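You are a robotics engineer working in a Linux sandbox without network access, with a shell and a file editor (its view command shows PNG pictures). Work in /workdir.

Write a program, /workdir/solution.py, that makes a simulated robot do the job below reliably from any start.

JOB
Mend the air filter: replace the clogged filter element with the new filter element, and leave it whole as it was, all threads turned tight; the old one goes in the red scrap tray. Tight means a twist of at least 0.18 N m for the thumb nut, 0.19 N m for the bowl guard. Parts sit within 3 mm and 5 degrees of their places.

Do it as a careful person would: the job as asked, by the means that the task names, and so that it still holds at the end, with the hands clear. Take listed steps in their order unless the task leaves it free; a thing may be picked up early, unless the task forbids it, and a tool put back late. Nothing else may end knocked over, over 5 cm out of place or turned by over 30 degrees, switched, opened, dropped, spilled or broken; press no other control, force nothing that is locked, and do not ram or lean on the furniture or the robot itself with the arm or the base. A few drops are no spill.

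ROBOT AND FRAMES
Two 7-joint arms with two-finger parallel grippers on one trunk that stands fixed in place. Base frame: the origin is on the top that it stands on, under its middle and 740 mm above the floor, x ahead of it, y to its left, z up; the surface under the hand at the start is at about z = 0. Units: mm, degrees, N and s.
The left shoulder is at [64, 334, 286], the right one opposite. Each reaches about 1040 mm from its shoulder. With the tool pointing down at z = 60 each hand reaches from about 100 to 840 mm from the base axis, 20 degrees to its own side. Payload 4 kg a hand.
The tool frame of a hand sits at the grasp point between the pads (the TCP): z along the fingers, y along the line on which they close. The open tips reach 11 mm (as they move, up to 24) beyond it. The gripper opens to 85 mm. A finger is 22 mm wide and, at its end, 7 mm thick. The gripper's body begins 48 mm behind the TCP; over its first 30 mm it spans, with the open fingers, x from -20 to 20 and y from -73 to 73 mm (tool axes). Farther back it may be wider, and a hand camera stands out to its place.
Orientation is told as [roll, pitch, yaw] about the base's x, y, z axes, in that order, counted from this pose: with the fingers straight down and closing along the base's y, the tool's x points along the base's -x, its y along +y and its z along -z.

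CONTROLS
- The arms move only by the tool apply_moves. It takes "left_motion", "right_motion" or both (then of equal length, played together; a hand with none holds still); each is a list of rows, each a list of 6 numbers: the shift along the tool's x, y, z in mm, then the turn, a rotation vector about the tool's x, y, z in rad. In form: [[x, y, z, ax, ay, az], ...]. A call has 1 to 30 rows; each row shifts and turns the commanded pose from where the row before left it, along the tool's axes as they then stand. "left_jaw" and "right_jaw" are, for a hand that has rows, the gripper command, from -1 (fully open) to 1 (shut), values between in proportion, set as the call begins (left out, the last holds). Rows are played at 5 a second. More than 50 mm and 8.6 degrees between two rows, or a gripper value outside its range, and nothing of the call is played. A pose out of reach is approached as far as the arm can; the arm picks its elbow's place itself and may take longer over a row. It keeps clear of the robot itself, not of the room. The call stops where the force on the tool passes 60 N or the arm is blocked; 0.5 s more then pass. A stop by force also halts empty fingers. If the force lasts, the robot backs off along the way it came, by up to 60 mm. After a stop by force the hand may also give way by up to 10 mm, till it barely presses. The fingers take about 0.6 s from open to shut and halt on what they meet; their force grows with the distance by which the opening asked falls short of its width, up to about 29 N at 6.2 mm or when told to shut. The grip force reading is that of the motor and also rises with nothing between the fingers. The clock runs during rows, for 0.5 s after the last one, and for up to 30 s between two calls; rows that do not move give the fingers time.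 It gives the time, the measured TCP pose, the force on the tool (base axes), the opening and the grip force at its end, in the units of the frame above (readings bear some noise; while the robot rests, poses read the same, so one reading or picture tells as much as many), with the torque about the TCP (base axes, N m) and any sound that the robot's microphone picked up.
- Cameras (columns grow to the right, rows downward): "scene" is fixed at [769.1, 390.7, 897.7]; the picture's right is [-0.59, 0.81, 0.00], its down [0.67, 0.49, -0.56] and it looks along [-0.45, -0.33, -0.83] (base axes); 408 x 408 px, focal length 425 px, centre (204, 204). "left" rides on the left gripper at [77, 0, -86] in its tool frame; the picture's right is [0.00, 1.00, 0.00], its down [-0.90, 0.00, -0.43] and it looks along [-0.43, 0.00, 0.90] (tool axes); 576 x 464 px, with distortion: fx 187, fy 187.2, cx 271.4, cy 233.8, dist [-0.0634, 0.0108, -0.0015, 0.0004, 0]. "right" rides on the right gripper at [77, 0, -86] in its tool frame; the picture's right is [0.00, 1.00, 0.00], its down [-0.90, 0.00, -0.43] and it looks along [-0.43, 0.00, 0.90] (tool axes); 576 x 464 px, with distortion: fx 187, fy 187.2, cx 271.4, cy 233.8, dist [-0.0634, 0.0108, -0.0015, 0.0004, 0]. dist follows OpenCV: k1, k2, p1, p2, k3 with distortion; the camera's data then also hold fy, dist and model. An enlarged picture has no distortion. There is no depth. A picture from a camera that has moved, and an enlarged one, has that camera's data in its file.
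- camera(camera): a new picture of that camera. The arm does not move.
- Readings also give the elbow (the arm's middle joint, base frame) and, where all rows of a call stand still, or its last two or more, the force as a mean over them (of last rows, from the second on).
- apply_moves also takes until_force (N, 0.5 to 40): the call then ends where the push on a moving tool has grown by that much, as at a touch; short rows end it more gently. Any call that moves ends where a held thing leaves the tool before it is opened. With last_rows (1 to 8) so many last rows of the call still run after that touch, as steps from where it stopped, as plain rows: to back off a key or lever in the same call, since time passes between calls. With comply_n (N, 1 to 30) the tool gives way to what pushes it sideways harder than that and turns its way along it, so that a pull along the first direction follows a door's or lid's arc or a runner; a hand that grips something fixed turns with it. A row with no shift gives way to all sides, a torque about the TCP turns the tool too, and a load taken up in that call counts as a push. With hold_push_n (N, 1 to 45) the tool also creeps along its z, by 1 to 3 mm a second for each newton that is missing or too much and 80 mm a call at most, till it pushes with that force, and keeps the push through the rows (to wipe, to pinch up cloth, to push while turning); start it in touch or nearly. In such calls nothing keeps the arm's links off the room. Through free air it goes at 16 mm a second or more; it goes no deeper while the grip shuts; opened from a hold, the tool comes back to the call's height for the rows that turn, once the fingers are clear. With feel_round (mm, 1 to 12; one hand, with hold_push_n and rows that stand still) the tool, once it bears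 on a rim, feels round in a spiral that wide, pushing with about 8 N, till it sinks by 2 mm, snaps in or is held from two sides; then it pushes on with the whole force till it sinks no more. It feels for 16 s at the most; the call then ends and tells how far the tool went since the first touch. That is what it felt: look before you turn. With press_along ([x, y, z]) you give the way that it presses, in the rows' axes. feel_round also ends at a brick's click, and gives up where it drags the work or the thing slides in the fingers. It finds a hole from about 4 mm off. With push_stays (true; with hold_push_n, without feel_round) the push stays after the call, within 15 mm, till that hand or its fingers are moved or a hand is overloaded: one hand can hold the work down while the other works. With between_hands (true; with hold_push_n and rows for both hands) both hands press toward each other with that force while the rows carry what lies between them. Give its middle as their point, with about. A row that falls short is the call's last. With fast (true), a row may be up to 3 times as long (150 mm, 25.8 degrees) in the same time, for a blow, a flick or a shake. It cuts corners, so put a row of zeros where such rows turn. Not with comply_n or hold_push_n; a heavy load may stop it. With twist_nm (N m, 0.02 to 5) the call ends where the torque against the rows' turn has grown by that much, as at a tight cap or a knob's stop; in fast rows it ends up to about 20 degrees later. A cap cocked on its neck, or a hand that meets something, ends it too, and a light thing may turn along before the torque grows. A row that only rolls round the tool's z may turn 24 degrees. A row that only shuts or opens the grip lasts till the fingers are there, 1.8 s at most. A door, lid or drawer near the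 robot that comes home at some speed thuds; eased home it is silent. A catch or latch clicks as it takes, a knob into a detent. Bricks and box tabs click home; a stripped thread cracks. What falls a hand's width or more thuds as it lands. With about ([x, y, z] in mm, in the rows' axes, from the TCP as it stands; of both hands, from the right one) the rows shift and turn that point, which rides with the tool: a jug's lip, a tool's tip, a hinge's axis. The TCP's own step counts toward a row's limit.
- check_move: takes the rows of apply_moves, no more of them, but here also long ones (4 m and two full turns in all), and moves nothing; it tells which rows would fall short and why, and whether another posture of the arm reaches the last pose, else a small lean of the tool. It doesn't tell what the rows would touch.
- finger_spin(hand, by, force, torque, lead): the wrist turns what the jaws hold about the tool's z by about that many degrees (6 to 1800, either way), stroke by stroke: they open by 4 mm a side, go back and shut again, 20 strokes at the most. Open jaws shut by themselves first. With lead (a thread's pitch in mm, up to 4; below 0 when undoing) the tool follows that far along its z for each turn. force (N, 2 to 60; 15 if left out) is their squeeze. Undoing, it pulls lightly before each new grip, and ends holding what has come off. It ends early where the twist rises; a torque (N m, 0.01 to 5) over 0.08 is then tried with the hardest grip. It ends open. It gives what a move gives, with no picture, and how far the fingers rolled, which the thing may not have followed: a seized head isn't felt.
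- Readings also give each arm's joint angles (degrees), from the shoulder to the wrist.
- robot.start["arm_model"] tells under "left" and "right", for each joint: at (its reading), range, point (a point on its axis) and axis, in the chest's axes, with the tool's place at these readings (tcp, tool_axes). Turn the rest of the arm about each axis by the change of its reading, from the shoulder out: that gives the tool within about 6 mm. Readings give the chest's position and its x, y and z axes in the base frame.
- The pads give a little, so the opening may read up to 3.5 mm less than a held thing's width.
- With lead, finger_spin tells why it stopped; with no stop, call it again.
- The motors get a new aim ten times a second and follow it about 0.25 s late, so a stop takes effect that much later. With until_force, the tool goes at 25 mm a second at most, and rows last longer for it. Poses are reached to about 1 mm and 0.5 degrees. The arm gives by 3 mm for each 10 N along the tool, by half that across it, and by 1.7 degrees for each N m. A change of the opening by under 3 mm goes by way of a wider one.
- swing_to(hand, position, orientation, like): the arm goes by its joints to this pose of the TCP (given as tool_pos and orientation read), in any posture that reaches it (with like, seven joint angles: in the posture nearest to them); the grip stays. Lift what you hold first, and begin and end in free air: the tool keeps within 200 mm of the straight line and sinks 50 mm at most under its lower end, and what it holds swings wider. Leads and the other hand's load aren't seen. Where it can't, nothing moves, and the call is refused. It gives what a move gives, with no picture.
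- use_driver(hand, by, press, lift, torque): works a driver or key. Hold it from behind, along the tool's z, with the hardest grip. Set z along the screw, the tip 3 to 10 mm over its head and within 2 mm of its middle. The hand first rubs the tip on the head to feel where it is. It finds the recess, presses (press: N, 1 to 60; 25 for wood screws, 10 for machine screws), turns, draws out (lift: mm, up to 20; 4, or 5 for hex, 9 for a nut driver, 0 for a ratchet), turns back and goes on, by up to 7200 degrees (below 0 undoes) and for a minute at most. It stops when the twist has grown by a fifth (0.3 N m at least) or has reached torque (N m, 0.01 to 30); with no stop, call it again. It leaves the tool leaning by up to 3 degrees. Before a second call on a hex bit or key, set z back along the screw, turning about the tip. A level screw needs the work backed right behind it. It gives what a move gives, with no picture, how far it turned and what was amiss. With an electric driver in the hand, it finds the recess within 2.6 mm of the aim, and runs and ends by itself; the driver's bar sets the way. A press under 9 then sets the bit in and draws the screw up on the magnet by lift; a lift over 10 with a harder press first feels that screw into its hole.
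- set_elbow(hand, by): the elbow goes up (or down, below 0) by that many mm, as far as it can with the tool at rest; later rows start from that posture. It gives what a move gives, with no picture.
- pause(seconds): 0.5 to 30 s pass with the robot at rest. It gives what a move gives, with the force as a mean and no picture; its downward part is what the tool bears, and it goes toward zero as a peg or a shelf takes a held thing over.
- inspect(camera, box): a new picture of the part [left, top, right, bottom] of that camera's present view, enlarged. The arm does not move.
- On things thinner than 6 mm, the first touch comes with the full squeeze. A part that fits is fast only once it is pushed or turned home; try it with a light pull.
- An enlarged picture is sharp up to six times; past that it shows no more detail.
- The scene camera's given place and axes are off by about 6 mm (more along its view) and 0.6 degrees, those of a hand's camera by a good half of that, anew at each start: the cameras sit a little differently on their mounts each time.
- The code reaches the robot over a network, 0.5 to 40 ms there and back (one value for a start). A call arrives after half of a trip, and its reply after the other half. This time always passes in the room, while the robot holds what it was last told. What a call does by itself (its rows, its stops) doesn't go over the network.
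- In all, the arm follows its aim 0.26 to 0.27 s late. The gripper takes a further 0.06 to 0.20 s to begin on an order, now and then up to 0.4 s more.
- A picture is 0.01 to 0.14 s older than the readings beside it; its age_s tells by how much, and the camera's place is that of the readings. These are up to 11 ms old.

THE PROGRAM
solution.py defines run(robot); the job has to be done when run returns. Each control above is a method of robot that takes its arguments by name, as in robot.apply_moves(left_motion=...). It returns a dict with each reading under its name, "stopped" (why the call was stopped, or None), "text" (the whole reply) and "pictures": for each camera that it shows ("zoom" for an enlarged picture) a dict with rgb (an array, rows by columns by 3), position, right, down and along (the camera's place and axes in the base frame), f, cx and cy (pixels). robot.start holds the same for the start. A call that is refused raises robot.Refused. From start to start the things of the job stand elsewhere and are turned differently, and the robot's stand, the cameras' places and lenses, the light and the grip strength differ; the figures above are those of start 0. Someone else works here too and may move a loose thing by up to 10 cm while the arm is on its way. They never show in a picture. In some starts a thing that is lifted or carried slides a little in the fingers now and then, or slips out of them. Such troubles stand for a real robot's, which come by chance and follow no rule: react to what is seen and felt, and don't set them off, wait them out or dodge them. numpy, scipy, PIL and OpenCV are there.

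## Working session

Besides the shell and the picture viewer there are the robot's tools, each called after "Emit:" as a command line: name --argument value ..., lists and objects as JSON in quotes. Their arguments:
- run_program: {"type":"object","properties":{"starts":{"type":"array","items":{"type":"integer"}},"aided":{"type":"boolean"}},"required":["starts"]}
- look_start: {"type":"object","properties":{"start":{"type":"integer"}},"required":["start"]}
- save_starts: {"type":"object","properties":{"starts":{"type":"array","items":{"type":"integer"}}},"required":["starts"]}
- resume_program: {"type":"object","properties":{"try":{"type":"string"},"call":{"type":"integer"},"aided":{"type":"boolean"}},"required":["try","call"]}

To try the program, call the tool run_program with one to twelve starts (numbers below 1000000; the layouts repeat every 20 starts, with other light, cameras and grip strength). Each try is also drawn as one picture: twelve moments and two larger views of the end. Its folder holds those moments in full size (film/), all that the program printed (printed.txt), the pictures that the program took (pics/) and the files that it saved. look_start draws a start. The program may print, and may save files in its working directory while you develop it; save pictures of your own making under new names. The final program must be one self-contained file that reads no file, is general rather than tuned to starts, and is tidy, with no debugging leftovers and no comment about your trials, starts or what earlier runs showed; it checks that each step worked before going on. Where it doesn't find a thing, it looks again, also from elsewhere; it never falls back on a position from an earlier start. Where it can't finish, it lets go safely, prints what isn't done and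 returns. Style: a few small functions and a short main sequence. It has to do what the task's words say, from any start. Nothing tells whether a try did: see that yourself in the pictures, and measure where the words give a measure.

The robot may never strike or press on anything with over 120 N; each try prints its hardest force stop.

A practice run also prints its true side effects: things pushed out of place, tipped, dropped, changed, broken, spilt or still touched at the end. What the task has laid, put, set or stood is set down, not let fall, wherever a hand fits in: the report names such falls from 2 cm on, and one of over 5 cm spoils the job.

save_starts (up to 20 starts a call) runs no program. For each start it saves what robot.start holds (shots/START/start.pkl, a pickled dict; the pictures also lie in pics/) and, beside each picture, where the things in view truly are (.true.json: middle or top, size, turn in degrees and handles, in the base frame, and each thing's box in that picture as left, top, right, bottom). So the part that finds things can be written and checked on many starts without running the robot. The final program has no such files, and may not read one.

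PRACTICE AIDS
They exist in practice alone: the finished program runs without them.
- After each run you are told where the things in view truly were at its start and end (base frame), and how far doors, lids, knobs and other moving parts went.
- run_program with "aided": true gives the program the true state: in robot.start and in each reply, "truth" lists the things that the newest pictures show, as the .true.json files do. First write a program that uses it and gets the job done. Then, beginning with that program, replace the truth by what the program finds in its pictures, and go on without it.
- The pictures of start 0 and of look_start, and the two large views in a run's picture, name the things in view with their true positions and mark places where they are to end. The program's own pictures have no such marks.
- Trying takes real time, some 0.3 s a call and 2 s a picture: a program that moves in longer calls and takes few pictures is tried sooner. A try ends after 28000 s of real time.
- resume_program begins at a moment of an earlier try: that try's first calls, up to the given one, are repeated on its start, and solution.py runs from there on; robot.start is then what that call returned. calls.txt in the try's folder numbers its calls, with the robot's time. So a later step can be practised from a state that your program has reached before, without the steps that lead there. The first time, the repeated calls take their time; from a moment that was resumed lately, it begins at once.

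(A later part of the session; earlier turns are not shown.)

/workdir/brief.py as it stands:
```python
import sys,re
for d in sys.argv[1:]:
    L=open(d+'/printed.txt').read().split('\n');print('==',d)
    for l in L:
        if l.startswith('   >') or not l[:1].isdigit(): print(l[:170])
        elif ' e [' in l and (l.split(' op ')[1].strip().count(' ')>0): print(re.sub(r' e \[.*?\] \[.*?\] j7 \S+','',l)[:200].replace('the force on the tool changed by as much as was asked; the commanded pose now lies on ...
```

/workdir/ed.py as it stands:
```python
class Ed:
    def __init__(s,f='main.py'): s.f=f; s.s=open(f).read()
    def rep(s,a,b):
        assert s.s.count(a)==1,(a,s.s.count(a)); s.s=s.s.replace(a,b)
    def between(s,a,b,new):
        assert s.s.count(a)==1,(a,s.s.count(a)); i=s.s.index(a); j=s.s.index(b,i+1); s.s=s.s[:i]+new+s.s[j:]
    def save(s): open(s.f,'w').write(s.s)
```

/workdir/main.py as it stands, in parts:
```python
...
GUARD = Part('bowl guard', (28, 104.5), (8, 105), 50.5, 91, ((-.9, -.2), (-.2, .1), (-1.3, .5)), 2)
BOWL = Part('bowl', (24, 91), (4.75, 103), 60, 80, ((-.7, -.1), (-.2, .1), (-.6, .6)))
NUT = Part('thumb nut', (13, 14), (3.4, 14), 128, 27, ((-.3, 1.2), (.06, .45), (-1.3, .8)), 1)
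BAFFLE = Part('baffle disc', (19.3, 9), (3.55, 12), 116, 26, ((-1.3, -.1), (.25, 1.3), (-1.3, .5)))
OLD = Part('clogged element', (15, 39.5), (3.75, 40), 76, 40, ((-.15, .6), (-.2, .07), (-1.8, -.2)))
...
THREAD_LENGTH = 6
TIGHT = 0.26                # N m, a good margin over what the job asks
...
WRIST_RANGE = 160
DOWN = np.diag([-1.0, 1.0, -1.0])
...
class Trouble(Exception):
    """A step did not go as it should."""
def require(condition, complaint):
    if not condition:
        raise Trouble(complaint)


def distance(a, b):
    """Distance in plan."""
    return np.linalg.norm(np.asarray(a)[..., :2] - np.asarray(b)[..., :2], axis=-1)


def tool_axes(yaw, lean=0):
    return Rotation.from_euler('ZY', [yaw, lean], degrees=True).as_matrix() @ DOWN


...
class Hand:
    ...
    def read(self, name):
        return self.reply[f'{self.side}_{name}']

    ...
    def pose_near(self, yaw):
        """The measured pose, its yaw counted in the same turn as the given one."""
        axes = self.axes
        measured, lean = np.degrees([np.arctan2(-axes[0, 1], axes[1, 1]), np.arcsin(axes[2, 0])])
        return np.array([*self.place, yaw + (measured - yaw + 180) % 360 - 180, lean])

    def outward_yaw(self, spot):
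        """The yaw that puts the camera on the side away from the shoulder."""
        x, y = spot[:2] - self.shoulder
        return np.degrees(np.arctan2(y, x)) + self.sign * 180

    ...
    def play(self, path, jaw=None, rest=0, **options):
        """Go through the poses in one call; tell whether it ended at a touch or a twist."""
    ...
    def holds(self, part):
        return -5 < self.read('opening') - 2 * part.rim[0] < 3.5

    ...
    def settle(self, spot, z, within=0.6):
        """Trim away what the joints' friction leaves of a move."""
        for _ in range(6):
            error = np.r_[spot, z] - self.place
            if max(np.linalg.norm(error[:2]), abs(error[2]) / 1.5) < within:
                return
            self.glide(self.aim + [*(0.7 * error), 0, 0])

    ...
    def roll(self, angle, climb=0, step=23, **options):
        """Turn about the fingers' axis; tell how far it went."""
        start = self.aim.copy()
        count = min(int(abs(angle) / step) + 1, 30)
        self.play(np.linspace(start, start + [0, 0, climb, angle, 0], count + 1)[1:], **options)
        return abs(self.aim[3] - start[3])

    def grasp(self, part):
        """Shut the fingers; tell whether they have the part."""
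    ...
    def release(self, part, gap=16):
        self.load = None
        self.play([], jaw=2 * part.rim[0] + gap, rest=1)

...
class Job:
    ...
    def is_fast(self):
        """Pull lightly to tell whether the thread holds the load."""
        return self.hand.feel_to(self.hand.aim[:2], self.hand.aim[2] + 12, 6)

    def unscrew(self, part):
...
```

```bash
cd /workdir && sed -n '/^59 /,/^78 /p' runs/018_start21/printed.txt | cut -c1-220; ls runs/018_start21; for s in 20 21 23 28 32 33 35 36; do echo == $s; grep -E "unscrew/roll|screw_tight/roll|regrip/roll" runs/018_start$s/printed.txt | grep -v "^   >" | awk '{ if ($4>5) print }' | sed -E 's/^([0-9]+) [0-9.]+ [a-z_\/]*\/([a-z_]+\/roll) ([0-9]+) .* e \[.*\] (\[.*\]) j7 (\S+) F.* el (\S+) .*/\1 \2 \3 \4 \5 \6/' | head -8; done
```

```text
59 134.3 take_off/pull_off/unscrew/roll 14 [410.6, 87.4, 142.8] e [0.5, 1.7, -0.6] [-0.8, -0.5, -70.6] j7 -175.4 F [-1.8, -2.8, 0.4] M -0.03 el 622.6 gf 38.8 op 55.9  
Trouble: a pose is out of reach.
60 140.5 recover/feel_to 28 [409.7, 88.7, 266.3] e [-0.9, 1.3, 0.3] [0.3, -0.4, -70.6] j7 -167.8 F [-0.6, 0.4, -0.9] M 0.02 el 657.2 gf 39.1 op 55.9  
61 141.8 recover/park/travel/glide 4 [411.5, 185.3, 268.3] e [1.5, -0.1, 2.3] [0.2, -0.3, -90.2] j7 -138.5 F [-0.9, 0.4, -1.2] M -0.02 el 669.7 gf 39.2 op 55.9  
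62 camera recover/park/look real 181
63 143.1 park/set_down/travel/glide 3 [347.7, 226.4, 266.3] e [-2.3, 1.0, 0.3] [0.3, -0.3, -86.7] j7 -130.9 F [-0.4, 0.4, -1.5] M 0.01 el 694.9 gf 38.9 op 55.9  
64 144.9 park/set_down/travel/glide 6 [352.2, 227.8, 115.0] e [2.2, 2.4, -1.0] [0.2, -0.3, -86.8] j7 -150.5 F [-0.4, 0.8, -1.5] M 0.01 el 659.9 gf 39.3 op 55.9  
65 147.3 recover/park/set_down/feel_to 9 [349.7, 226.3, 86.4] e [-0.3, 0.9, 7.4] [0.2, -0.3, -86.8] j7 -156.2 F [0.0, -0.1, -0.2] M -0.01 el 647.4 gf 39.2 op 55.9 the force on the tool changed by as much as was asked; th
66 148.4 recover/park/set_down/release 1 [350.2, 227.0, 86.4] e [0.2, 1.6, 0.0] [0.2, -0.3, -86.8] j7 -156.1 F [-0.1, -0.14, 0.23] M 0.0 el 644.8 gf 0.0 op 80.3  
67 149.7 park/set_down/rise_to/glide 4 [347.5, 226.2, 198.2] e [-2.5, 0.8, -1.8] [0.4, -0.2, -86.7] j7 -137.2 F [-1.3, 0.5, 0.2] M 0.0 el 685.0 gf 0.0 op 80.3  
68 150.5 recover/rise_to/glide 1 [347.8, 226.0, 199.2] e [-1.7, 0.5, -0.8] [0.2, -0.3, -86.3] j7 -137.5 F [0.3, -0.2, 0.6] M -0.02 el 688.1 gf 0.1 op 80.3  
69 155.6 find/look_down/travel/glide 23 [277.7, 254.2, 300.9] e [0.1, 0.7, 0.9] [0.0, 0.0, 159.4] j7 -60.5 F [0.2, 0.2, 0.4] M 0.01 el 587.3 gf 0.0 op 80.3  
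70 inspect take_off/pick_up/find/zoom real 198
   > pick_out ['bowl guard'] [0.87, [350.28, 226.55]]
71 159.7 take_off/pick_up/travel/glide 14 [350.9, 227.6, 201.9] e [0.6, 1.1, 1.9] [0.1, 0.1, -132.0] j7 -107.0 F [0.3, -1.0, -0.5] M -0.01 el 652.8 gf 0.1 op 80.3  
72 160.6 take_off/pick_up/travel/glide 2 [350.8, 226.5, 152.8] e [0.5, -0.0, 2.8] [0.1, 0.0, -132.1] j7 -111.9 F [0.4, 0.0, 0.3] M -0.02 el 641.2 gf 0.0 op 80.3  
73 inspect take_off/pick_up/zoom real 204
   > sight ['bowl guard'] [0.11, [361.22, 230.3]]
Trouble: the bowl guard is no longer where it was.
74 162.1 recover/rise_to/glide 2 [349.0, 228.1, 201.8] e [-1.4, 1.6, 1.8] [0.3, 0.2, -132.1] j7 -106.9 F [0.5, 0.4, 1.0] M 0.01 el 653.2 gf 0.0 op 80.3  
75 165.4 find/look_down/travel/glide 14 [278.7, 254.6, 300.1] e [0.6, 1.0, 0.1] [-0.2, 0.2, 159.5] j7 -60.0 F [-0.1, -0.9, -0.2] M -0.02 el 588.8 gf 0.1 op 80.3  
76 inspect take_off/pick_up/find/zoom real 211
   > pick_out ['bowl guard'] [0.86, [403.75, 253.72]]
77 167.0 find/look_down/travel/glide 2 [327.9, 271.2, 297.4] e [-0.9, -0.2, -2.6] [0.0, -0.3, 166.8] j7 -59.1 F [1.3, 0.0, 0.4] M -0.01 el 582.8 gf 0.1 op 80.3  
78 inspect take_off/pick_up/find/zoom real 215
calls.txt
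film.png
printed.txt
solution.py
== 20
18 unscrew/roll 14 [0.0, -0.1, -59.9] -92.7 451.4
20 regrip/roll 14 [-0.2, 0.0, -20.1] 102.2 518.4
22 unscrew/roll 14 [0.1, -0.1, -59.9] -101.6 537.8
24 regrip/roll 14 [-0.4, 0.1, -20.2] 104.3 530.2
27 unscrew/roll 14 [0.0, -0.6, -59.9] -96.8 499.9
29 regrip/roll 14 [-0.3, -0.1, -20.1] 100.3 499.9
31 unscrew/roll 7 [0.1, 0.3, 140.1] 13.6 671.0
64 unscrew/roll 14 [-0.1, -0.3, -60.0] -94.4 472.8
== 21
17 unscrew/roll 14 [0.0, -0.4, -71.5] -176.1 622.4
30 unscrew/roll 14 [0.0, 0.0, -72.5] -175.6 620.5
42 unscrew/roll 14 [-0.1, -0.1, -70.6] -176.1 625.4
59 unscrew/roll 14 [-0.8, -0.5, -70.6] -175.4 622.6
120 unscrew/roll 14 [0.0, -0.4, -69.7] -175.5 631.8
134 unscrew/roll 14 [-0.1, -0.4, -69.8] -175.7 630.1
147 unscrew/roll 14 [-0.2, -0.3, -69.4] -175.9 627.4
160 unscrew/roll 14 [0.0, -0.2, -70.1] -175.6 629.0
== 23
17 unscrew/roll 14 [0.0, 0.0, 17.6] 106.9 531.8
19 regrip/roll 14 [-0.2, -0.1, 57.2] -105.0 539.5
21 unscrew/roll 14 [-0.1, -0.4, 17.6] 103.6 507.8
23 regrip/roll 14 [-0.4, 0.1, 57.1] -104.1 529.1
26 unscrew/roll 14 [-0.1, -0.3, 17.5] 103.6 506.5
28 regrip/roll 14 [-0.3, 0.2, 57.4] -105.1 539.7
30 unscrew/roll 7 [0.1, 0.4, -142.2] -17.7 656.5
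59 unscrew/roll 14 [-0.1, 0.2, 17.6] 99.6 460.6
== 28
17 unscrew/roll 14 [0.0, -0.3, 17.5] 104.4 515.1
19 regrip/roll 14 [-0.4, 0.1, 57.2] -101.3 504.1
21 unscrew/roll 14 [0.0, -0.3, 17.5] 106.1 529.6
23 regrip/roll 14 [-0.3, 0.0, 57.2] -102.5 515.5
25 unscrew/roll 14 [0.0, 0.0, 17.7] 103.0 496.7
27 regrip/roll 14 [-0.1, 0.1, 57.3] -102.6 515.7
29 unscrew/roll 7 [-0.2, 0.2, -142.2] -14.1 661.0
58 unscrew/roll 14 [0.0, 0.0, 17.6] 102.9 496.4
== 32
18 unscrew/roll 14 [0.0, 0.0, 17.3] 108.8 544.9
20 regrip/roll 14 [-0.2, 0.0, 57.3] -106.3 545.8
22 unscrew/roll 14 [-0.1, -0.5, 17.5] 107.2 539.7
24 regrip/roll 14 [-0.3, 0.0, 56.9] -104.2 531.0
26 unscrew/roll 14 [-0.1, -0.1, 17.3] 103.6 506.2
28 regrip/roll 14 [-0.3, -0.2, 57.3] -104.8 540.1
30 unscrew/roll 7 [-0.2, 0.1, -142.5] -17.5 655.1
65 unscrew/roll 14 [-0.1, -0.2, 17.3] 99.3 463.6
== 33
16 unscrew/roll 14 [-0.1, -0.2, -52.0] -115.5 556.4
18 regrip/roll 14 [-0.1, 0.1, -12.4] 114.8 528.7
20 unscrew/roll 14 [-0.2, -0.6, -51.9] -110.2 522.6
22 regrip/roll 14 [0.0, -0.1, -12.4] 114.6 525.4
24 unscrew/roll 14 [0.0, -0.5, -52.2] -111.0 530.2
26 regrip/roll 14 [0.1, 0.1, -12.6] 112.1 506.9
28 unscrew/roll 7 [0.2, 0.2, 148.0] 22.9 632.6
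59 unscrew/roll 14 [0.1, -0.1, -52.0] -105.5 470.7
== 35
18 unscrew/roll 14 [-0.1, -0.2, -55.9] -108.0 546.3
20 regrip/roll 14 [-0.1, 0.0, -16.3] 106.8 507.3
23 unscrew/roll 14 [-0.1, -0.4, -55.8] -107.4 547.2
25 regrip/roll 14 [-0.2, -0.3, -16.1] 108.9 528.9
27 unscrew/roll 14 [0.0, -0.5, -55.7] -105.9 534.2
29 regrip/roll 14 [-0.1, -0.3, -15.9] 109.3 534.8
31 unscrew/roll 7 [-0.2, 0.1, 144.3] 22.7 648.6
60 unscrew/roll 14 [-0.3, 0.2, -55.6] -100.4 478.9
== 36
20 unscrew/roll 14 [0.0, -0.3, 17.6] 102.7 494.8
22 regrip/roll 14 [0.0, 0.1, 57.0] -101.3 507.4
24 unscrew/roll 14 [-0.1, -0.2, 17.5] 105.0 518.5
26 regrip/roll 14 [-0.4, 0.0, 57.2] -105.5 538.8
29 unscrew/roll 14 [0.0, -0.1, 17.6] 106.1 525.8
31 regrip/roll 14 [0.0, 0.0, 56.8] -104.7 535.4
34 unscrew/roll 7 [-0.3, 0.2, -142.4] -16.7 658.3
69 unscrew/roll 14 [-0.1, 0.0, 17.3] 102.5 497.0
```

```bash
cd /workdir && for s in 33 35; do echo == $s; grep -B1 -E "^(Trouble|Could|Stopped)" runs/018_start$s/printed.txt | grep -v '^--' | cut -c1-200; done; grep -B14 -A6 "^Could not" runs/018_start35/printed.txt | cut -c1-200
```

```text
== 33
193 392.4 put_on/screw_tight/regrip/roll 10 [461.2, 87.0, 160.2] e [1.2, 1.8, -0.6] [-0.3, -0.2, -65.1] j7 -175.3 F [-0.8, 0.3, -0.1] M -0.03 el 609.2 gf 0.1 op 40.7  
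Trouble: a pose is out of reach.
204 420.4 take_off/pull_off/unscrew/roll 14 [460.2, 85.1, 156.2] e [0.4, 0.5, 0.3] [-0.3, -0.2, -66.4] j7 -175.3 F [-0.2, -3.0, -0.9] M 0.01 el 606.0 gf 40.6 op 27.0  
Trouble: a pose is out of reach.
238 469.9 put_on/screw_tight/regrip/roll 11 [460.2, 87.4, 158.8] e [-0.3, 2.3, -1.9] [-0.3, -0.1, -65.6] j7 -175.3 F [-0.1, 0.8, 0.1] M -0.02 el 609.6 gf 0.2 op 40.5  
Trouble: a pose is out of reach.
248 497.2 take_off/pull_off/unscrew/roll 14 [459.9, 85.6, 156.1] e [-0.1, 1.1, 0.1] [-0.1, -0.1, -65.9] j7 -175.4 F [-0.8, -2.7, 0.0] M 0.0 el 609.8 gf 40.1 op 27.5  
Trouble: a pose is out of reach.
278 541.0 put_on/screw_tight/regrip/roll 10 [461.0, 87.0, 158.4] e [1.0, 1.8, -2.3] [-0.1, -0.1, -65.5] j7 -175.6 F [0.0, 1.0, -0.9] M -0.01 el 607.6 gf 0.1 op 40.8  
Trouble: a pose is out of reach.
289 569.1 take_off/pull_off/unscrew/roll 14 [460.5, 84.7, 157.5] e [0.4, 0.3, 1.7] [-0.4, -0.4, -65.4] j7 -175.9 F [-0.7, -4.0, -1.0] M -0.02 el 606.0 gf 40.8 op 27.3  
Trouble: a pose is out of reach.
298 585.2 recover/rise_to/glide 1 [462.2, 325.0, 199.4] e [1.8, -0.1, -0.8] [0.0, -0.3, -176.6] j7 -57.2 F [-0.3, 0.0, 0.7] M 0.01 el 542.8 gf 0.0 op 50.1  
Stopped, as a pose is out of reach. Not done: fit the thumb nut, fit the bowl, fit the bowl guard.
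== 35
188 401.4 put_on/screw_tight/regrip/roll 12 [410.3, 86.9, 160.6] e [0.8, 1.5, -0.2] [-0.1, 0.0, -69.7] j7 -175.1 F [-0.7, 0.2, -0.1] M 0.02 el 631.8 gf 0.0 op 40.4  
Trouble: a pose is out of reach.
200 429.8 take_off/pull_off/unscrew/roll 14 [410.0, 85.2, 155.6] e [0.3, 0.8, -0.3] [-0.2, -0.1, -70.5] j7 -175.1 F [-0.1, 0.0, -0.2] M 0.0 el 627.0 gf 29.3 op 27.2  
Trouble: a pose is out of reach.
206 438.7 recover/park/set_down/feel_to 9 [369.8, 225.8, 53.0] e [0.1, 0.7, 38.0] [-0.5, -0.3, -49.0] j7 -175.3 F [-0.3, 1.0, -0.8] M 0.01 el 645.8 gf 29.9 op 27.2  
Could not park the thumb nut: the thumb nut did not come to stand.
194 419.4 put_on/take_off/pull_off/feel_to 9 [409.8, 86.4, 155.4] e [0.1, 1.3, -0.6] [-0.1, 0.1, -15.7] j7 100.0 F [-0.1, -0.7, 0.5] M 0.01 el 443.8 gf 0.1 op 46.4  
195 420.2 take_off/pull_off/settle/glide 1 [408.6, 85.6, 155.5] e [-1.1, 1.3, -0.2] [-0.1, 0.1, -15.7] j7 99.8 F [0.1, 0.0, 0.8] M 0.02 el 442.3 gf 0.1 op 46.4  
196 420.9 take_off/pull_off/settle/glide 1 [410.7, 85.3, 155.5] e [0.5, 1.1, 0.2] [-0.1, 0.1, -15.7] j7 100.1 F [-0.2, 1.7, 0.1] M -0.01 el 443.7 gf 0.0 op 46.4  
197 421.7 take_off/pull_off/settle/glide 1 [409.8, 84.8, 155.2] e [0.2, 0.5, 0.2] [-0.1, 0.1, -15.7] j7 99.9 F [-0.6, -1.2, -0.1] M 0.03 el 442.9 gf 0.0 op 46.4  
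198 422.6 put_on/take_off/pull_off/grasp 1 [410.0, 85.1, 155.4] e [0.3, 0.7, 0.4] [0.0, 0.1, -15.7] j7 99.9 F [0.11, 0.44, 0.19] M -0.01 el 445.1 gf 30.0 op 27.2  
199 424.1 take_off/pull_off/unscrew/roll 5 [410.0, 85.0, 155.4] e [0.3, 0.6, 0.4] [0.0, 0.1, -3.8] j7 89.0 F [-0.5, 1.5, 3.1] M -0.04 el 454.7 gf 29.9 op 27.2  
200 429.8 take_off/pull_off/unscrew/roll 14 [410.0, 85.2, 155.6] e [0.3, 0.8, -0.3] [-0.2, -0.1, -70.5] j7 -175.1 F [-0.1, 0.0, -0.2] M 0.0 el 627.0 gf 29.3 op 27.2  
Trouble: a pose is out of reach.
201 432.5 recover/feel_to 11 [410.8, 86.5, 202.3] e [0.8, 1.3, 0.3] [-0.2, -0.2, -70.6] j7 -171.5 F [0.5, 0.0, -0.6] M -0.01 el 641.9 gf 30.0 op 27.2  
202 433.8 recover/park/travel/glide 4 [410.6, 186.0, 201.3] e [0.9, 0.9, -0.7] [-0.1, -0.1, -90.0] j7 -144.7 F [-0.8, 0.0, -1.4] M 0.01 el 647.3 gf 30.0 op 27.2  
203 camera recover/park/look real 619
204 436.2 park/set_down/travel/glide 9 [368.8, 225.4, 201.2] e [-0.9, 0.3, -0.8] [0.0, -0.3, -48.6] j7 -169.9 F [0.3, -0.1, -0.2] M 0.0 el 687.9 gf 30.3 op 27.2  
205 438.0 park/set_down/travel/glide 5 [369.8, 225.8, 53.0] e [0.1, 0.7, 1.0] [-0.5, -0.3, -49.0] j7 -175.3 F [0.2, -0.7, -0.3] M 0.01 el 645.8 gf 29.3 op 27.2  
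206 438.7 recover/park/set_down/feel_to 9 [369.8, 225.8, 53.0] e [0.1, 0.7, 38.0] [-0.5, -0.3, -49.0] j7 -175.3 F [-0.3, 1.0, -0.8] M 0.01 el 645.8 gf 29.9 op 27.2  
Could not park the thumb nut: the thumb nut did not come to stand.
207 439.5 recover/feel_to 1 [371.0, 225.5, 55.5] e [1.3, 0.4, 38.5] [-0.5, -0.3, -49.0] j7 -174.9 F [0.2, -0.1, -1.1] M -0.01 el 644.4 gf 29.5 op 27.2  
208 440.6 recover/release 1 [371.0, 225.4, 55.4] e [1.3, 0.3, 38.4] [-0.5, -0.3, -49.0] j7 -174.9 F [-0.19, -0.05, 0.16] M -0.03 el 644.4 gf 0.1 op 42.4  
209 442.5 recover/rise_to/glide 7 [371.6, 226.5, 238.3] e [1.9, 1.4, 38.3] [-0.5, -0.4, -49.0] j7 -153.2 F [0.2, -0.1, 0.6] M 0.02 el 702.9 gf 0.1 op 42.4  
210 449.1 find/look_down/travel/glide 30 [349.6, 136.4, 327.9] e [1.7, 3.0, 31.0] [0.4, -0.1, 149.9] j7 -24.9 F [-0.4, 0.6, -1.4] M 0.01 el 682.6 gf 0.1 op 42.4  
211 450.4 find/look_down/travel/glide 4 [348.6, 132.9, 331.3] e [1.5, 2.7, 31.3] [0.4, 0.0, 144.0] j7 -21.1 F [0.8, -0.6, -0.3] M -0.04 el 682.7 gf 0.0 op 42.4  
212 inspect put_on/pick_up/find/zoom real 637
```

```bash
cd /workdir && for s in 20 21 23 28 32 33 35 36; do echo == $s; grep -E "set_down/feel_to" runs/018_start$s/printed.txt | sed -E 's/^([0-9]+) [0-9.]+ ([a-z_\/]*) ([0-9]+) (\[[^]]*\]).*op ([0-9.]+).*/\4 \5/' | tr '\n' ';'; echo; done; cat shots/0/pics/*scene*.true.json | head -c 2500
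```

```text
== 20
[429.9, 226.4, 91.2] 55.2;[300.3, 225.1, 79.9] 48.1;[589.8, 246.0, 28.4] 26.4;[500.6, 94.7, 26.6] 38.6;[124.7, 84.9, 44.3] 29.7;
== 21
[349.7, 226.3, 86.4] 55.9;[451.0, 245.2, 91.8] 55.1;[329.3, 225.9, 80.4] 47.9;
== 23
[319.4, -225.0, 91.2] 56.3;[449.7, -224.7, 80.6] 47.7;[589.6, -234.5, 28.0] 27.2;[519.8, -324.8, 26.5] 38.4;[624.3, -84.4, 43.8] 29.2;
== 28
[319.3, -224.9, 91.2] 55.8;[449.7, -224.6, 80.9] 47.5;[217.9, -84.9, 27.4] 27.1;[589.4, -234.7, 26.4] 38.8;[624.3, -84.2, 44.5] 29.5;
== 32
[338.8, -224.2, 90.6] 55.8;[458.9, -225.1, 80.3] 48.3;[229.5, -95.2, 27.3] 27.4;[599.9, -233.7, 26.5] 38.4;[625.8, -84.3, 44.1] 29.6;
== 33
[529.7, 225.3, 90.7] 55.5;[400.5, 225.0, 79.8] 47.9;[460.5, 324.6, 28.1] 26.5;[318.7, 315.6, 25.5] 38.9;[226.3, 85.9, 45.1] 29.2;[660.1, 304.4, 42.0] 29.0;[609.5, 96.6, 24.0] 27.0;[460.1, 325.7, 23.8] 27.5;[460.7, 327.1, 23.9] 27.3;
== 35
[490.5, 225.6, 90.1] 55.2;[579.9, 96.3, 79.9] 47.5;[320.1, 326.1, 28.2] 26.4;[279.4, 185.2, 27.4] 38.7;[174.2, 84.0, 43.8] 29.4;[369.8, 225.8, 53.0] 27.2;
== 36
[460.4, -225.7, 91.0] 56.1;[230.5, -92.5, 80.2] 47.5;[618.8, -244.9, 27.3] 27.3;[540.0, -324.8, 25.1] 38.4;[625.9, -85.2, 44.5] 29.2;
{"time_s": 0.0, "things": [{"name": "new filter element", "centre": [592.0, 129.0, 20.0], "size": [30.0, 30.0, 40.0], "yaw": -157.0, "tilt": 0, "foot_top_z": [0.0, 40.0], "box": [141, 310, 157, 330]}, {"name": "clear filter bowl", "centre": [360.0, 85.0, 112.0], "size": [48.0, 48.0, 103.0], "yaw": 180.0, "tilt": 0, "foot_top_z": [60.0, 163.0], "box": [187, 195, 208, 227]}, {"name": "bowl guard", "centre": [360.0, 85.0, 103.0], "size": [56.0, 56.0, 105.0], "yaw": 180.0, "tilt": 0, "foot_top_z": [51.0, 155.0], "box": [183, 188, 210, 235]}, {"name": "scrap", "top": [125.0, 85.0, 4.0], "size": [104.0, 124.0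], "yaw": 180.0}, {"name": "air filter leaflet", "centre": [451.0, -183.0, 133.0], "size": [420.0, 193.0, 265.0], "yaw": 173.0, "tilt": 0, "foot_top_z": [0.0, 265.0], "box": [0, 71, 176, 288]}]}
```

```bash
cd /workdir && for s in 20 23 28 32 35 36; do echo == $s; grep -E "screw_tight/roll|screw_tight/is_fast|put_on/release" runs/018_start$s/printed.txt | sed -E 's/^([0-9]+) [0-9.]+ ([a-z_\/]*) ([0-9]+) \[[^,]*, [^,]*, ([^]]*)\] e \[[^]]*\] \[[^,]*, [^,]*, ([^]]*)\] .* M (\S+) .* gf (\S+) op (\S+).*/\2 \3 z\4 y\5 M\6 gf\7 op\8/' | awk '{ if ($1 ~ /release/) {printf "|\n"} else if ($2>4) printf "(%s %s %s) ", $3,$4,$5; else printf "%s ", substr($5,2)}' | grep -v '^|'; done
```

```text
== 20
0.03 (z160.1 y0.0 M0.01) -0.02 (z160.4 y-20.2 M-0.04) (z158.6 y-20.1 M0.05) (z157.6 y-20.2 M0.0) (z156.2 y-20.2 M0.0) (z154.6 y-20.4 M-0.03) (z154.6 y164.9 M0.04) 0.04 0.04 0.07 0.03 0.06 0.21 0.24 0.3 0.33 0.31 0.41 |
0.04 (z144.3 y-0.2 M0.04) 0.05 (z143.8 y-20.2 M0.07) (z141.7 y-19.8 M-0.05) -0.02 0.05 0.17 0.22 0.23 0.28 0.32 0.32 0.34 |
== 23
0.03 (z158.9 y77.0 M0.05) -0.04 (z159.3 y57.0 M0.0) (z158.3 y57.0 M-0.01) (z157.6 y56.8 M0.0) (z155.4 y57.2 M0.05) (z153.7 y57.0 M0.05) (z154.5 y-118.1 M0.01) 0.03 0.04 0.03 0.02 0.09 0.1 0.19 0.13 0.28 0.23 0.27 0.19 0.14 0.19 -0.01 0.24 0.38 0.36 |
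0.02 (z145.1 y77.3 M0.03) -0.05 (z143.1 y57.3 M0.05) (z142.1 y57.3 M-0.05) 0.04 -0.01 0.06 0.2 0.24 0.29 0.31 0.34 0.58 |
== 28
0.02 (z159.5 y77.2 M0.01) -0.01 (z158.5 y57.0 M-0.01) (z157.1 y56.9 M0.05) (z155.7 y56.9 M0.03) (z155.9 y57.0 M0.02) (z155.0 y57.1 M0.0) (z155.2 y-118.1 M0.04) 0.05 0.02 0.06 0.12 0.09 0.1 0.15 0.16 0.07 -0.12 0.17 0.23 0.28 0.25 0.28 0.46 |
0.06 (z144.4 y77.4 M0.02) -0.01 (z144.2 y57.2 M0.07) (z142.7 y57.4 M-0.05) -0.05 -0.04 0.1 0.16 0.16 0.25 0.28 0.33 0.29 0.35 |
== 32
-0.02 (z158.6 y77.3 M0.05) -0.02 (z159.1 y57.1 M0.0) (z157.5 y57.3 M-0.02) (z157.4 y57.1 M0.02) (z155.9 y56.9 M-0.02) (z154.1 y57.0 M0.0) (z153.6 y-117.7 M-0.04) -0.04 -0.01 0.07 0.01 0.07 0.12 0.17 0.15 0.27 0.15 0.34 0.33 0.17 0.46 |
-0.06 (z145.3 y76.4 M0.04) 0.0 (z143.0 y56.6 M-0.01) (z142.3 y56.5 M0.05) -0.04 0.0 0.11 0.17 0.21 0.24 0.29 0.35 0.35 0.34 |
== 35
0.0 0.0 (z159.8 y4.1 M0.02) -0.03 (z158.8 y-16.2 M0.02) (z158.1 y-15.8 M-0.05) (z155.9 y-15.7 M0.03) (z155.6 y-16.1 M0.0) (z153.8 y-16.1 M0.04) (z154.8 y169.1 M-0.02) 0.04 -0.03 0.07 0.08 0.05 0.07 0.19 0.33 0.32 0.32 0.4 |
0.05 (z145.6 y3.9 M0.01) 0.03 (z143.6 y-15.8 M-0.07) (z142.0 y-15.8 M-0.02) 0.01 0.03 0.12 0.18 0.17 0.22 0.24 0.3 0.35 0.3 0.55 |
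== 36
0.02 (z158.7 y77.5 M0.02) 0.0 (z160.1 y57.2 M0.0) (z159.2 y57.3 M0.01) (z157.6 y57.2 M0.04) (z156.2 y57.4 M-0.02) (z155.7 y57.2 M0.01) (z153.1 y-117.5 M0.06) 0.05 0.05 -0.04 0.08 0.08 0.07 0.16 0.2 0.18 0.19 0.29 0.28 0.2 0.31 0.3 |
0.0 (z144.9 y77.4 M0.03) -0.05 (z144.2 y57.4 M-0.03) (z141.1 y56.9 M-0.05) -0.01 0.04 0.11 0.18 0.21 0.28 0.27 0.31 0.33 |
```

```bash
cd /workdir && cp main.py old/main_v2.py && cat > /tmp/e1.py <<'EOF'
import sys; sys.path.insert(0,'/workdir')
from ed import Ed
e=Ed()
e.rep("WRIST_RANGE = 160\n","YAW_RANGE, WRIST_LIMIT = 125, 162\n")
e.rep("""        return self.outward_yaw(spot) + np.array([-WRIST_RANGE, WRIST_RANGE])
""","""        return self.outward_yaw(spot) + np.array([-YAW_RANGE, YAW_RANGE])

    def spare_roll(self, way):
        \"\"\"How far the yaw may still rise (way 1) or fall (way -1).\"\"\"
        in_range = YAW_RANGE + way * (self.outward_yaw(self.aim) - self.aim[3])
        return max(min(in_range, WRIST_LIMIT + way * self.sign * self.wrist), 0)
""")
e.between("    def play(self","    def holds(self",'''    def play(self, path, jaw=None, rest=0, **options):
        """Go through the poses in one call; tell whether it ended at a touch or a twist."""
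        aim, axes, rows = self.aim, self.aim_axes, []
        for pose in path:
            turn = Rotation.from_matrix(axes.T @ tool_axes(*pose[3:])).as_rotvec()
            if abs(turn[2]) > np.radians(8.2):
                turn[:2] = 0
            rows.append([*map(float, axes.T @ (pose - aim)[:3]), *map(float, turn)])
            aim, axes = np.array(pose), axes @ Rotation.from_rotvec(turn).as_matrix()
        arguments = {f'{self.side}_motion': rows + [[0.0] * 6] * rest}
        if jaw is not None:
            arguments[f'{self.side}_jaw'] = 1 - 2 * min(jaw, 85) / 85
        yaw, wrist = self.aim[3], self.wrist
        self.reply = self.robot.apply_moves(**arguments, **options)
        self.aim, self.aim_axes = aim, axes
        return self.take_stock(yaw - self.sign * (self.wrist - wrist), options)

    def take_stock(self, yaw, options):
        """Bring the aim in line with how a call ended, and make sure of the load."""
        stop, pushed = self.reply['stopped'] or '', 'hold_push_n' in options
        pose = self.pose_near(yaw if stop else self.aim[3])
        _, _, height_miss, yaw_miss, _ = abs(pose - self.aim)
        failed = (any(words in stop for words in ('limit', 'blocked', 'left the tool'))
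                  or distance(pose, self.aim) > 12
                  or not stop and (yaw_miss > 6 or height_miss > 12 and not pushed))
        if failed or 'measured' in stop:
            self.aim, self.aim_axes = pose, self.axes
        elif stop or pushed:
            turned = pose[3] - self.aim[3] if 'twist_nm' in options and stop else 0
            self.aim[2:4] = pose[2], self.aim[3] + turned
            self.aim_axes = tool_axes(turned) @ DOWN @ self.aim_axes
        if self.load and not self.holds(self.load):
            name, self.load = self.load.name, None
            raise Trouble(f'the {name} slipped out of the fingers')
        require(not failed, stop or 'a pose is out of reach')
        return bool(stop)

''')
e.rep("""        \"\"\"Turn about the fingers' axis; tell how far it went.\"\"\"""","""        \"\"\"Turn about the fingers' axis; give the angle that it went.\"\"\"""")
e.rep("return abs(self.aim[3] - start[3])","return self.aim[3] - start[3]")
e.rep("""        self.on_filter = {GUARD, BOWL, NUT, BAFFLE, OLD}
""","""        self.on_filter = {GUARD, BOWL, NUT, BAFFLE, OLD}
        self.undone = Counter()
""")
e.rep("from collections import namedtuple","from collections import Counter, namedtuple")
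e.rep("""The working hand, the filter's axis and where each part was last seen.""","""The working hand, the filter's axis, where each part is and how far it is unscrewed.""")
e.between("    def regrip(self","    def is_fast",'''    def grip_height(self, part, turn=0):
        """The TCP's height for a part on the filter, once it is undone by a further turn."""
        rise = (self.undone[part] + turn) * part.pitch / 360
        return part.seat + part.grip + np.clip(rise, 0, THREAD_LENGTH)

    def regrip(self, part, way):
        """Let go, roll one way as far as the wrist allows and grip the part where it now is."""
        hand, z = self.hand, self.grip_height(part)
        hand.release(part, gap=14)
        hand.roll(way * hand.spare_roll(way), z - hand.aim[2])
        hand.settle(self.axis, z, within=1)
        require(hand.grasp(part), f'the fingers lost the {part.name}')

    def stroke(self, part, angle, **options):
        """Turn a part along its thread by the angle at most; above 0 undoes it."""
        hand, way = self.hand, np.sign(angle)
        if hand.spare_roll(way) < min(abs(angle), 60):
            self.regrip(part, -way)
        angle = way * min(abs(angle), hand.spare_roll(way))
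        climb = self.grip_height(part, angle) - self.grip_height(part)
        self.undone[part] += hand.roll(angle, climb, **options)

''')
e.between("    def unscrew(self","    def pull_off",'''    def unscrew(self, part):
        whole = 360 * THREAD_LENGTH / part.pitch
        self.stroke(part, 12, step=3)
        for _ in range(25):
            if self.undone[part] > whole and not self.is_fast():
                return
            self.stroke(part, max(whole + 40 - self.undone[part], 120))
        raise Trouble(f'the {part.name} does not come off')

    def catch_thread(self, part):
        """Press the part lightly on its thread and turn it until it holds."""
        self.undone[part] = 360 * THREAD_LENGTH / part.pitch
        self.stroke(part, -90, hold_push_n=4, twist_nm=0.2)
        self.regrip(part, 1)
        self.stroke(part, -250, hold_push_n=4, twist_nm=0.2)
        require(self.is_fast(), f'the thread of the {part.name} did not catch')
        self.regrip(part, 1)

    def screw_tight(self, part):
        """Run the part down its thread, then tighten it in small steps, feeling the twist."""
        twist, firm_steps, runs_from = 0, 0, np.inf
        while twist < 1.7 * TIGHT and firm_steps < 3:
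            require(self.undone[part] > -720, f'the {part.name} does not get tight')
            if 40 < self.undone[part] <= runs_from:
                self.stroke(part, 35 - self.undone[part], twist_nm=0.2)
                resisted = self.hand.reply['stopped']
            else:
                self.stroke(part, -3 if twist > 0.08 else -7, rest=2)
                twist = self.hand.read('torque')[2]
                firm_steps += twist > TIGHT
                resisted = twist > 0.12
            if resisted:
                runs_from = self.undone[part] - 15
        require(self.undone[part] < 300, f'the {part.name} jammed on its thread')

''')
e.rep("hand, z = self.hand, part.seat + part.grip\n        yaw = hand.yaw_range","hand, z = self.hand, self.grip_height(part)\n        yaw = hand.yaw_range")
e.rep("""        if part.pitch:
            self.screw_tight(part)
""","""        if part.pitch:
            self.catch_thread(part)
            self.screw_tight(part)
""")
e.rep("""            except Trouble as trouble:
                print(f'Trouble: {trouble}.')""","""            except (Trouble, self.robot.Refused) as trouble:
                print(f'Trouble: {trouble}.')""")
e.save()
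EOF
python /tmp/e1.py && cat > dbg.py <<'EOF'


# ---- development logging
import time as _t, sys as _s, builtins as _b
_f = open('log.txt', 'w')
def _w(*a): _b.print(*a, file=_f, flush=True)
def print(*a): _w(*a); _b.print(*a)
class _Proxy:
    def __init__(s, robot): s._r = robot; s.start = robot.start; s.Refused = robot.Refused; s.n = 0; s.t0=_t.time()
    def __getattr__(s, name):
        def call(**kw):
            s.n += 1
            who = []; f = _s._getframe(1)
            while f and len(who) < 5 and f.f_code.co_name not in ('insist', 'run'):
                who.append(f.f_code.co_name); f = f.f_back
            r = getattr(s._r, name)(**kw)
            h = kw.get('camera') or ('left' if 'left_motion' in kw else 'right')
            if name == 'apply_moves':
                aim = _s._getframe(1).f_locals.get('aim')
                _w(s.n, r['clock'], '/'.join(who[:0:-1]), len(kw[h + '_motion']), r[h + '_tool_pos'], 'e', np.round(np.array(r[h + '_tool_pos']) - aim[:3], 1).tolist(), r[h + '_orientation'], 'j7', r[h + '_joint angles'][6],
                      'F', r.get(h + '_mean force', r[h + '_ft_force']), 'M', r[h + '_torque'][2], 'el', r[h+'_elbow'][2], 'gf', r[h+'_grip_force'], 'op', r[h + '_opening'], (r['stopped'] or '').split('): ')[-1][:150],
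                      {k: v for k, v in r.items() if not k.startswith(('left', 'right', 'chest', 'clock', 'text', 'truth', 'pictures', 'stopped'))} or '')
            else: _w(s.n, name, '/'.join(who[::-1]), f'real {_t.time()-s.t0:.0f}')
            return r
        return call
def _log(fn):
    def g(*a, **k):
        r = fn(*a, **k)
        _w('   >', fn.__name__, [x.name for x in a if isinstance(x, Part)], [np.round(x, 2).tolist() for x in r] if isinstance(r, tuple) else r)
        return r
    return g
for _n in ('sight', 'pick_out', 'find_tray', 'fit_mount', 'bench_tint'): globals()[_n] = _log(globals()[_n])
_run = run
def run(robot): _run(_Proxy(robot))
EOF
sed -i "s#/printed.txt#/log.txt#" brief.py; cat main.py dbg.py > solution.py; python -m pyflakes main.py; python -c "import main"; nproc; ls shots/0/pics
```

```text
2
000_left.json
000_left.png
000_left.true.json
000_right.json
000_right.png
000_right.true.json
000_scene.json
000_scene.png
000_scene.true.json
python3.13: No module named pyflakes
```

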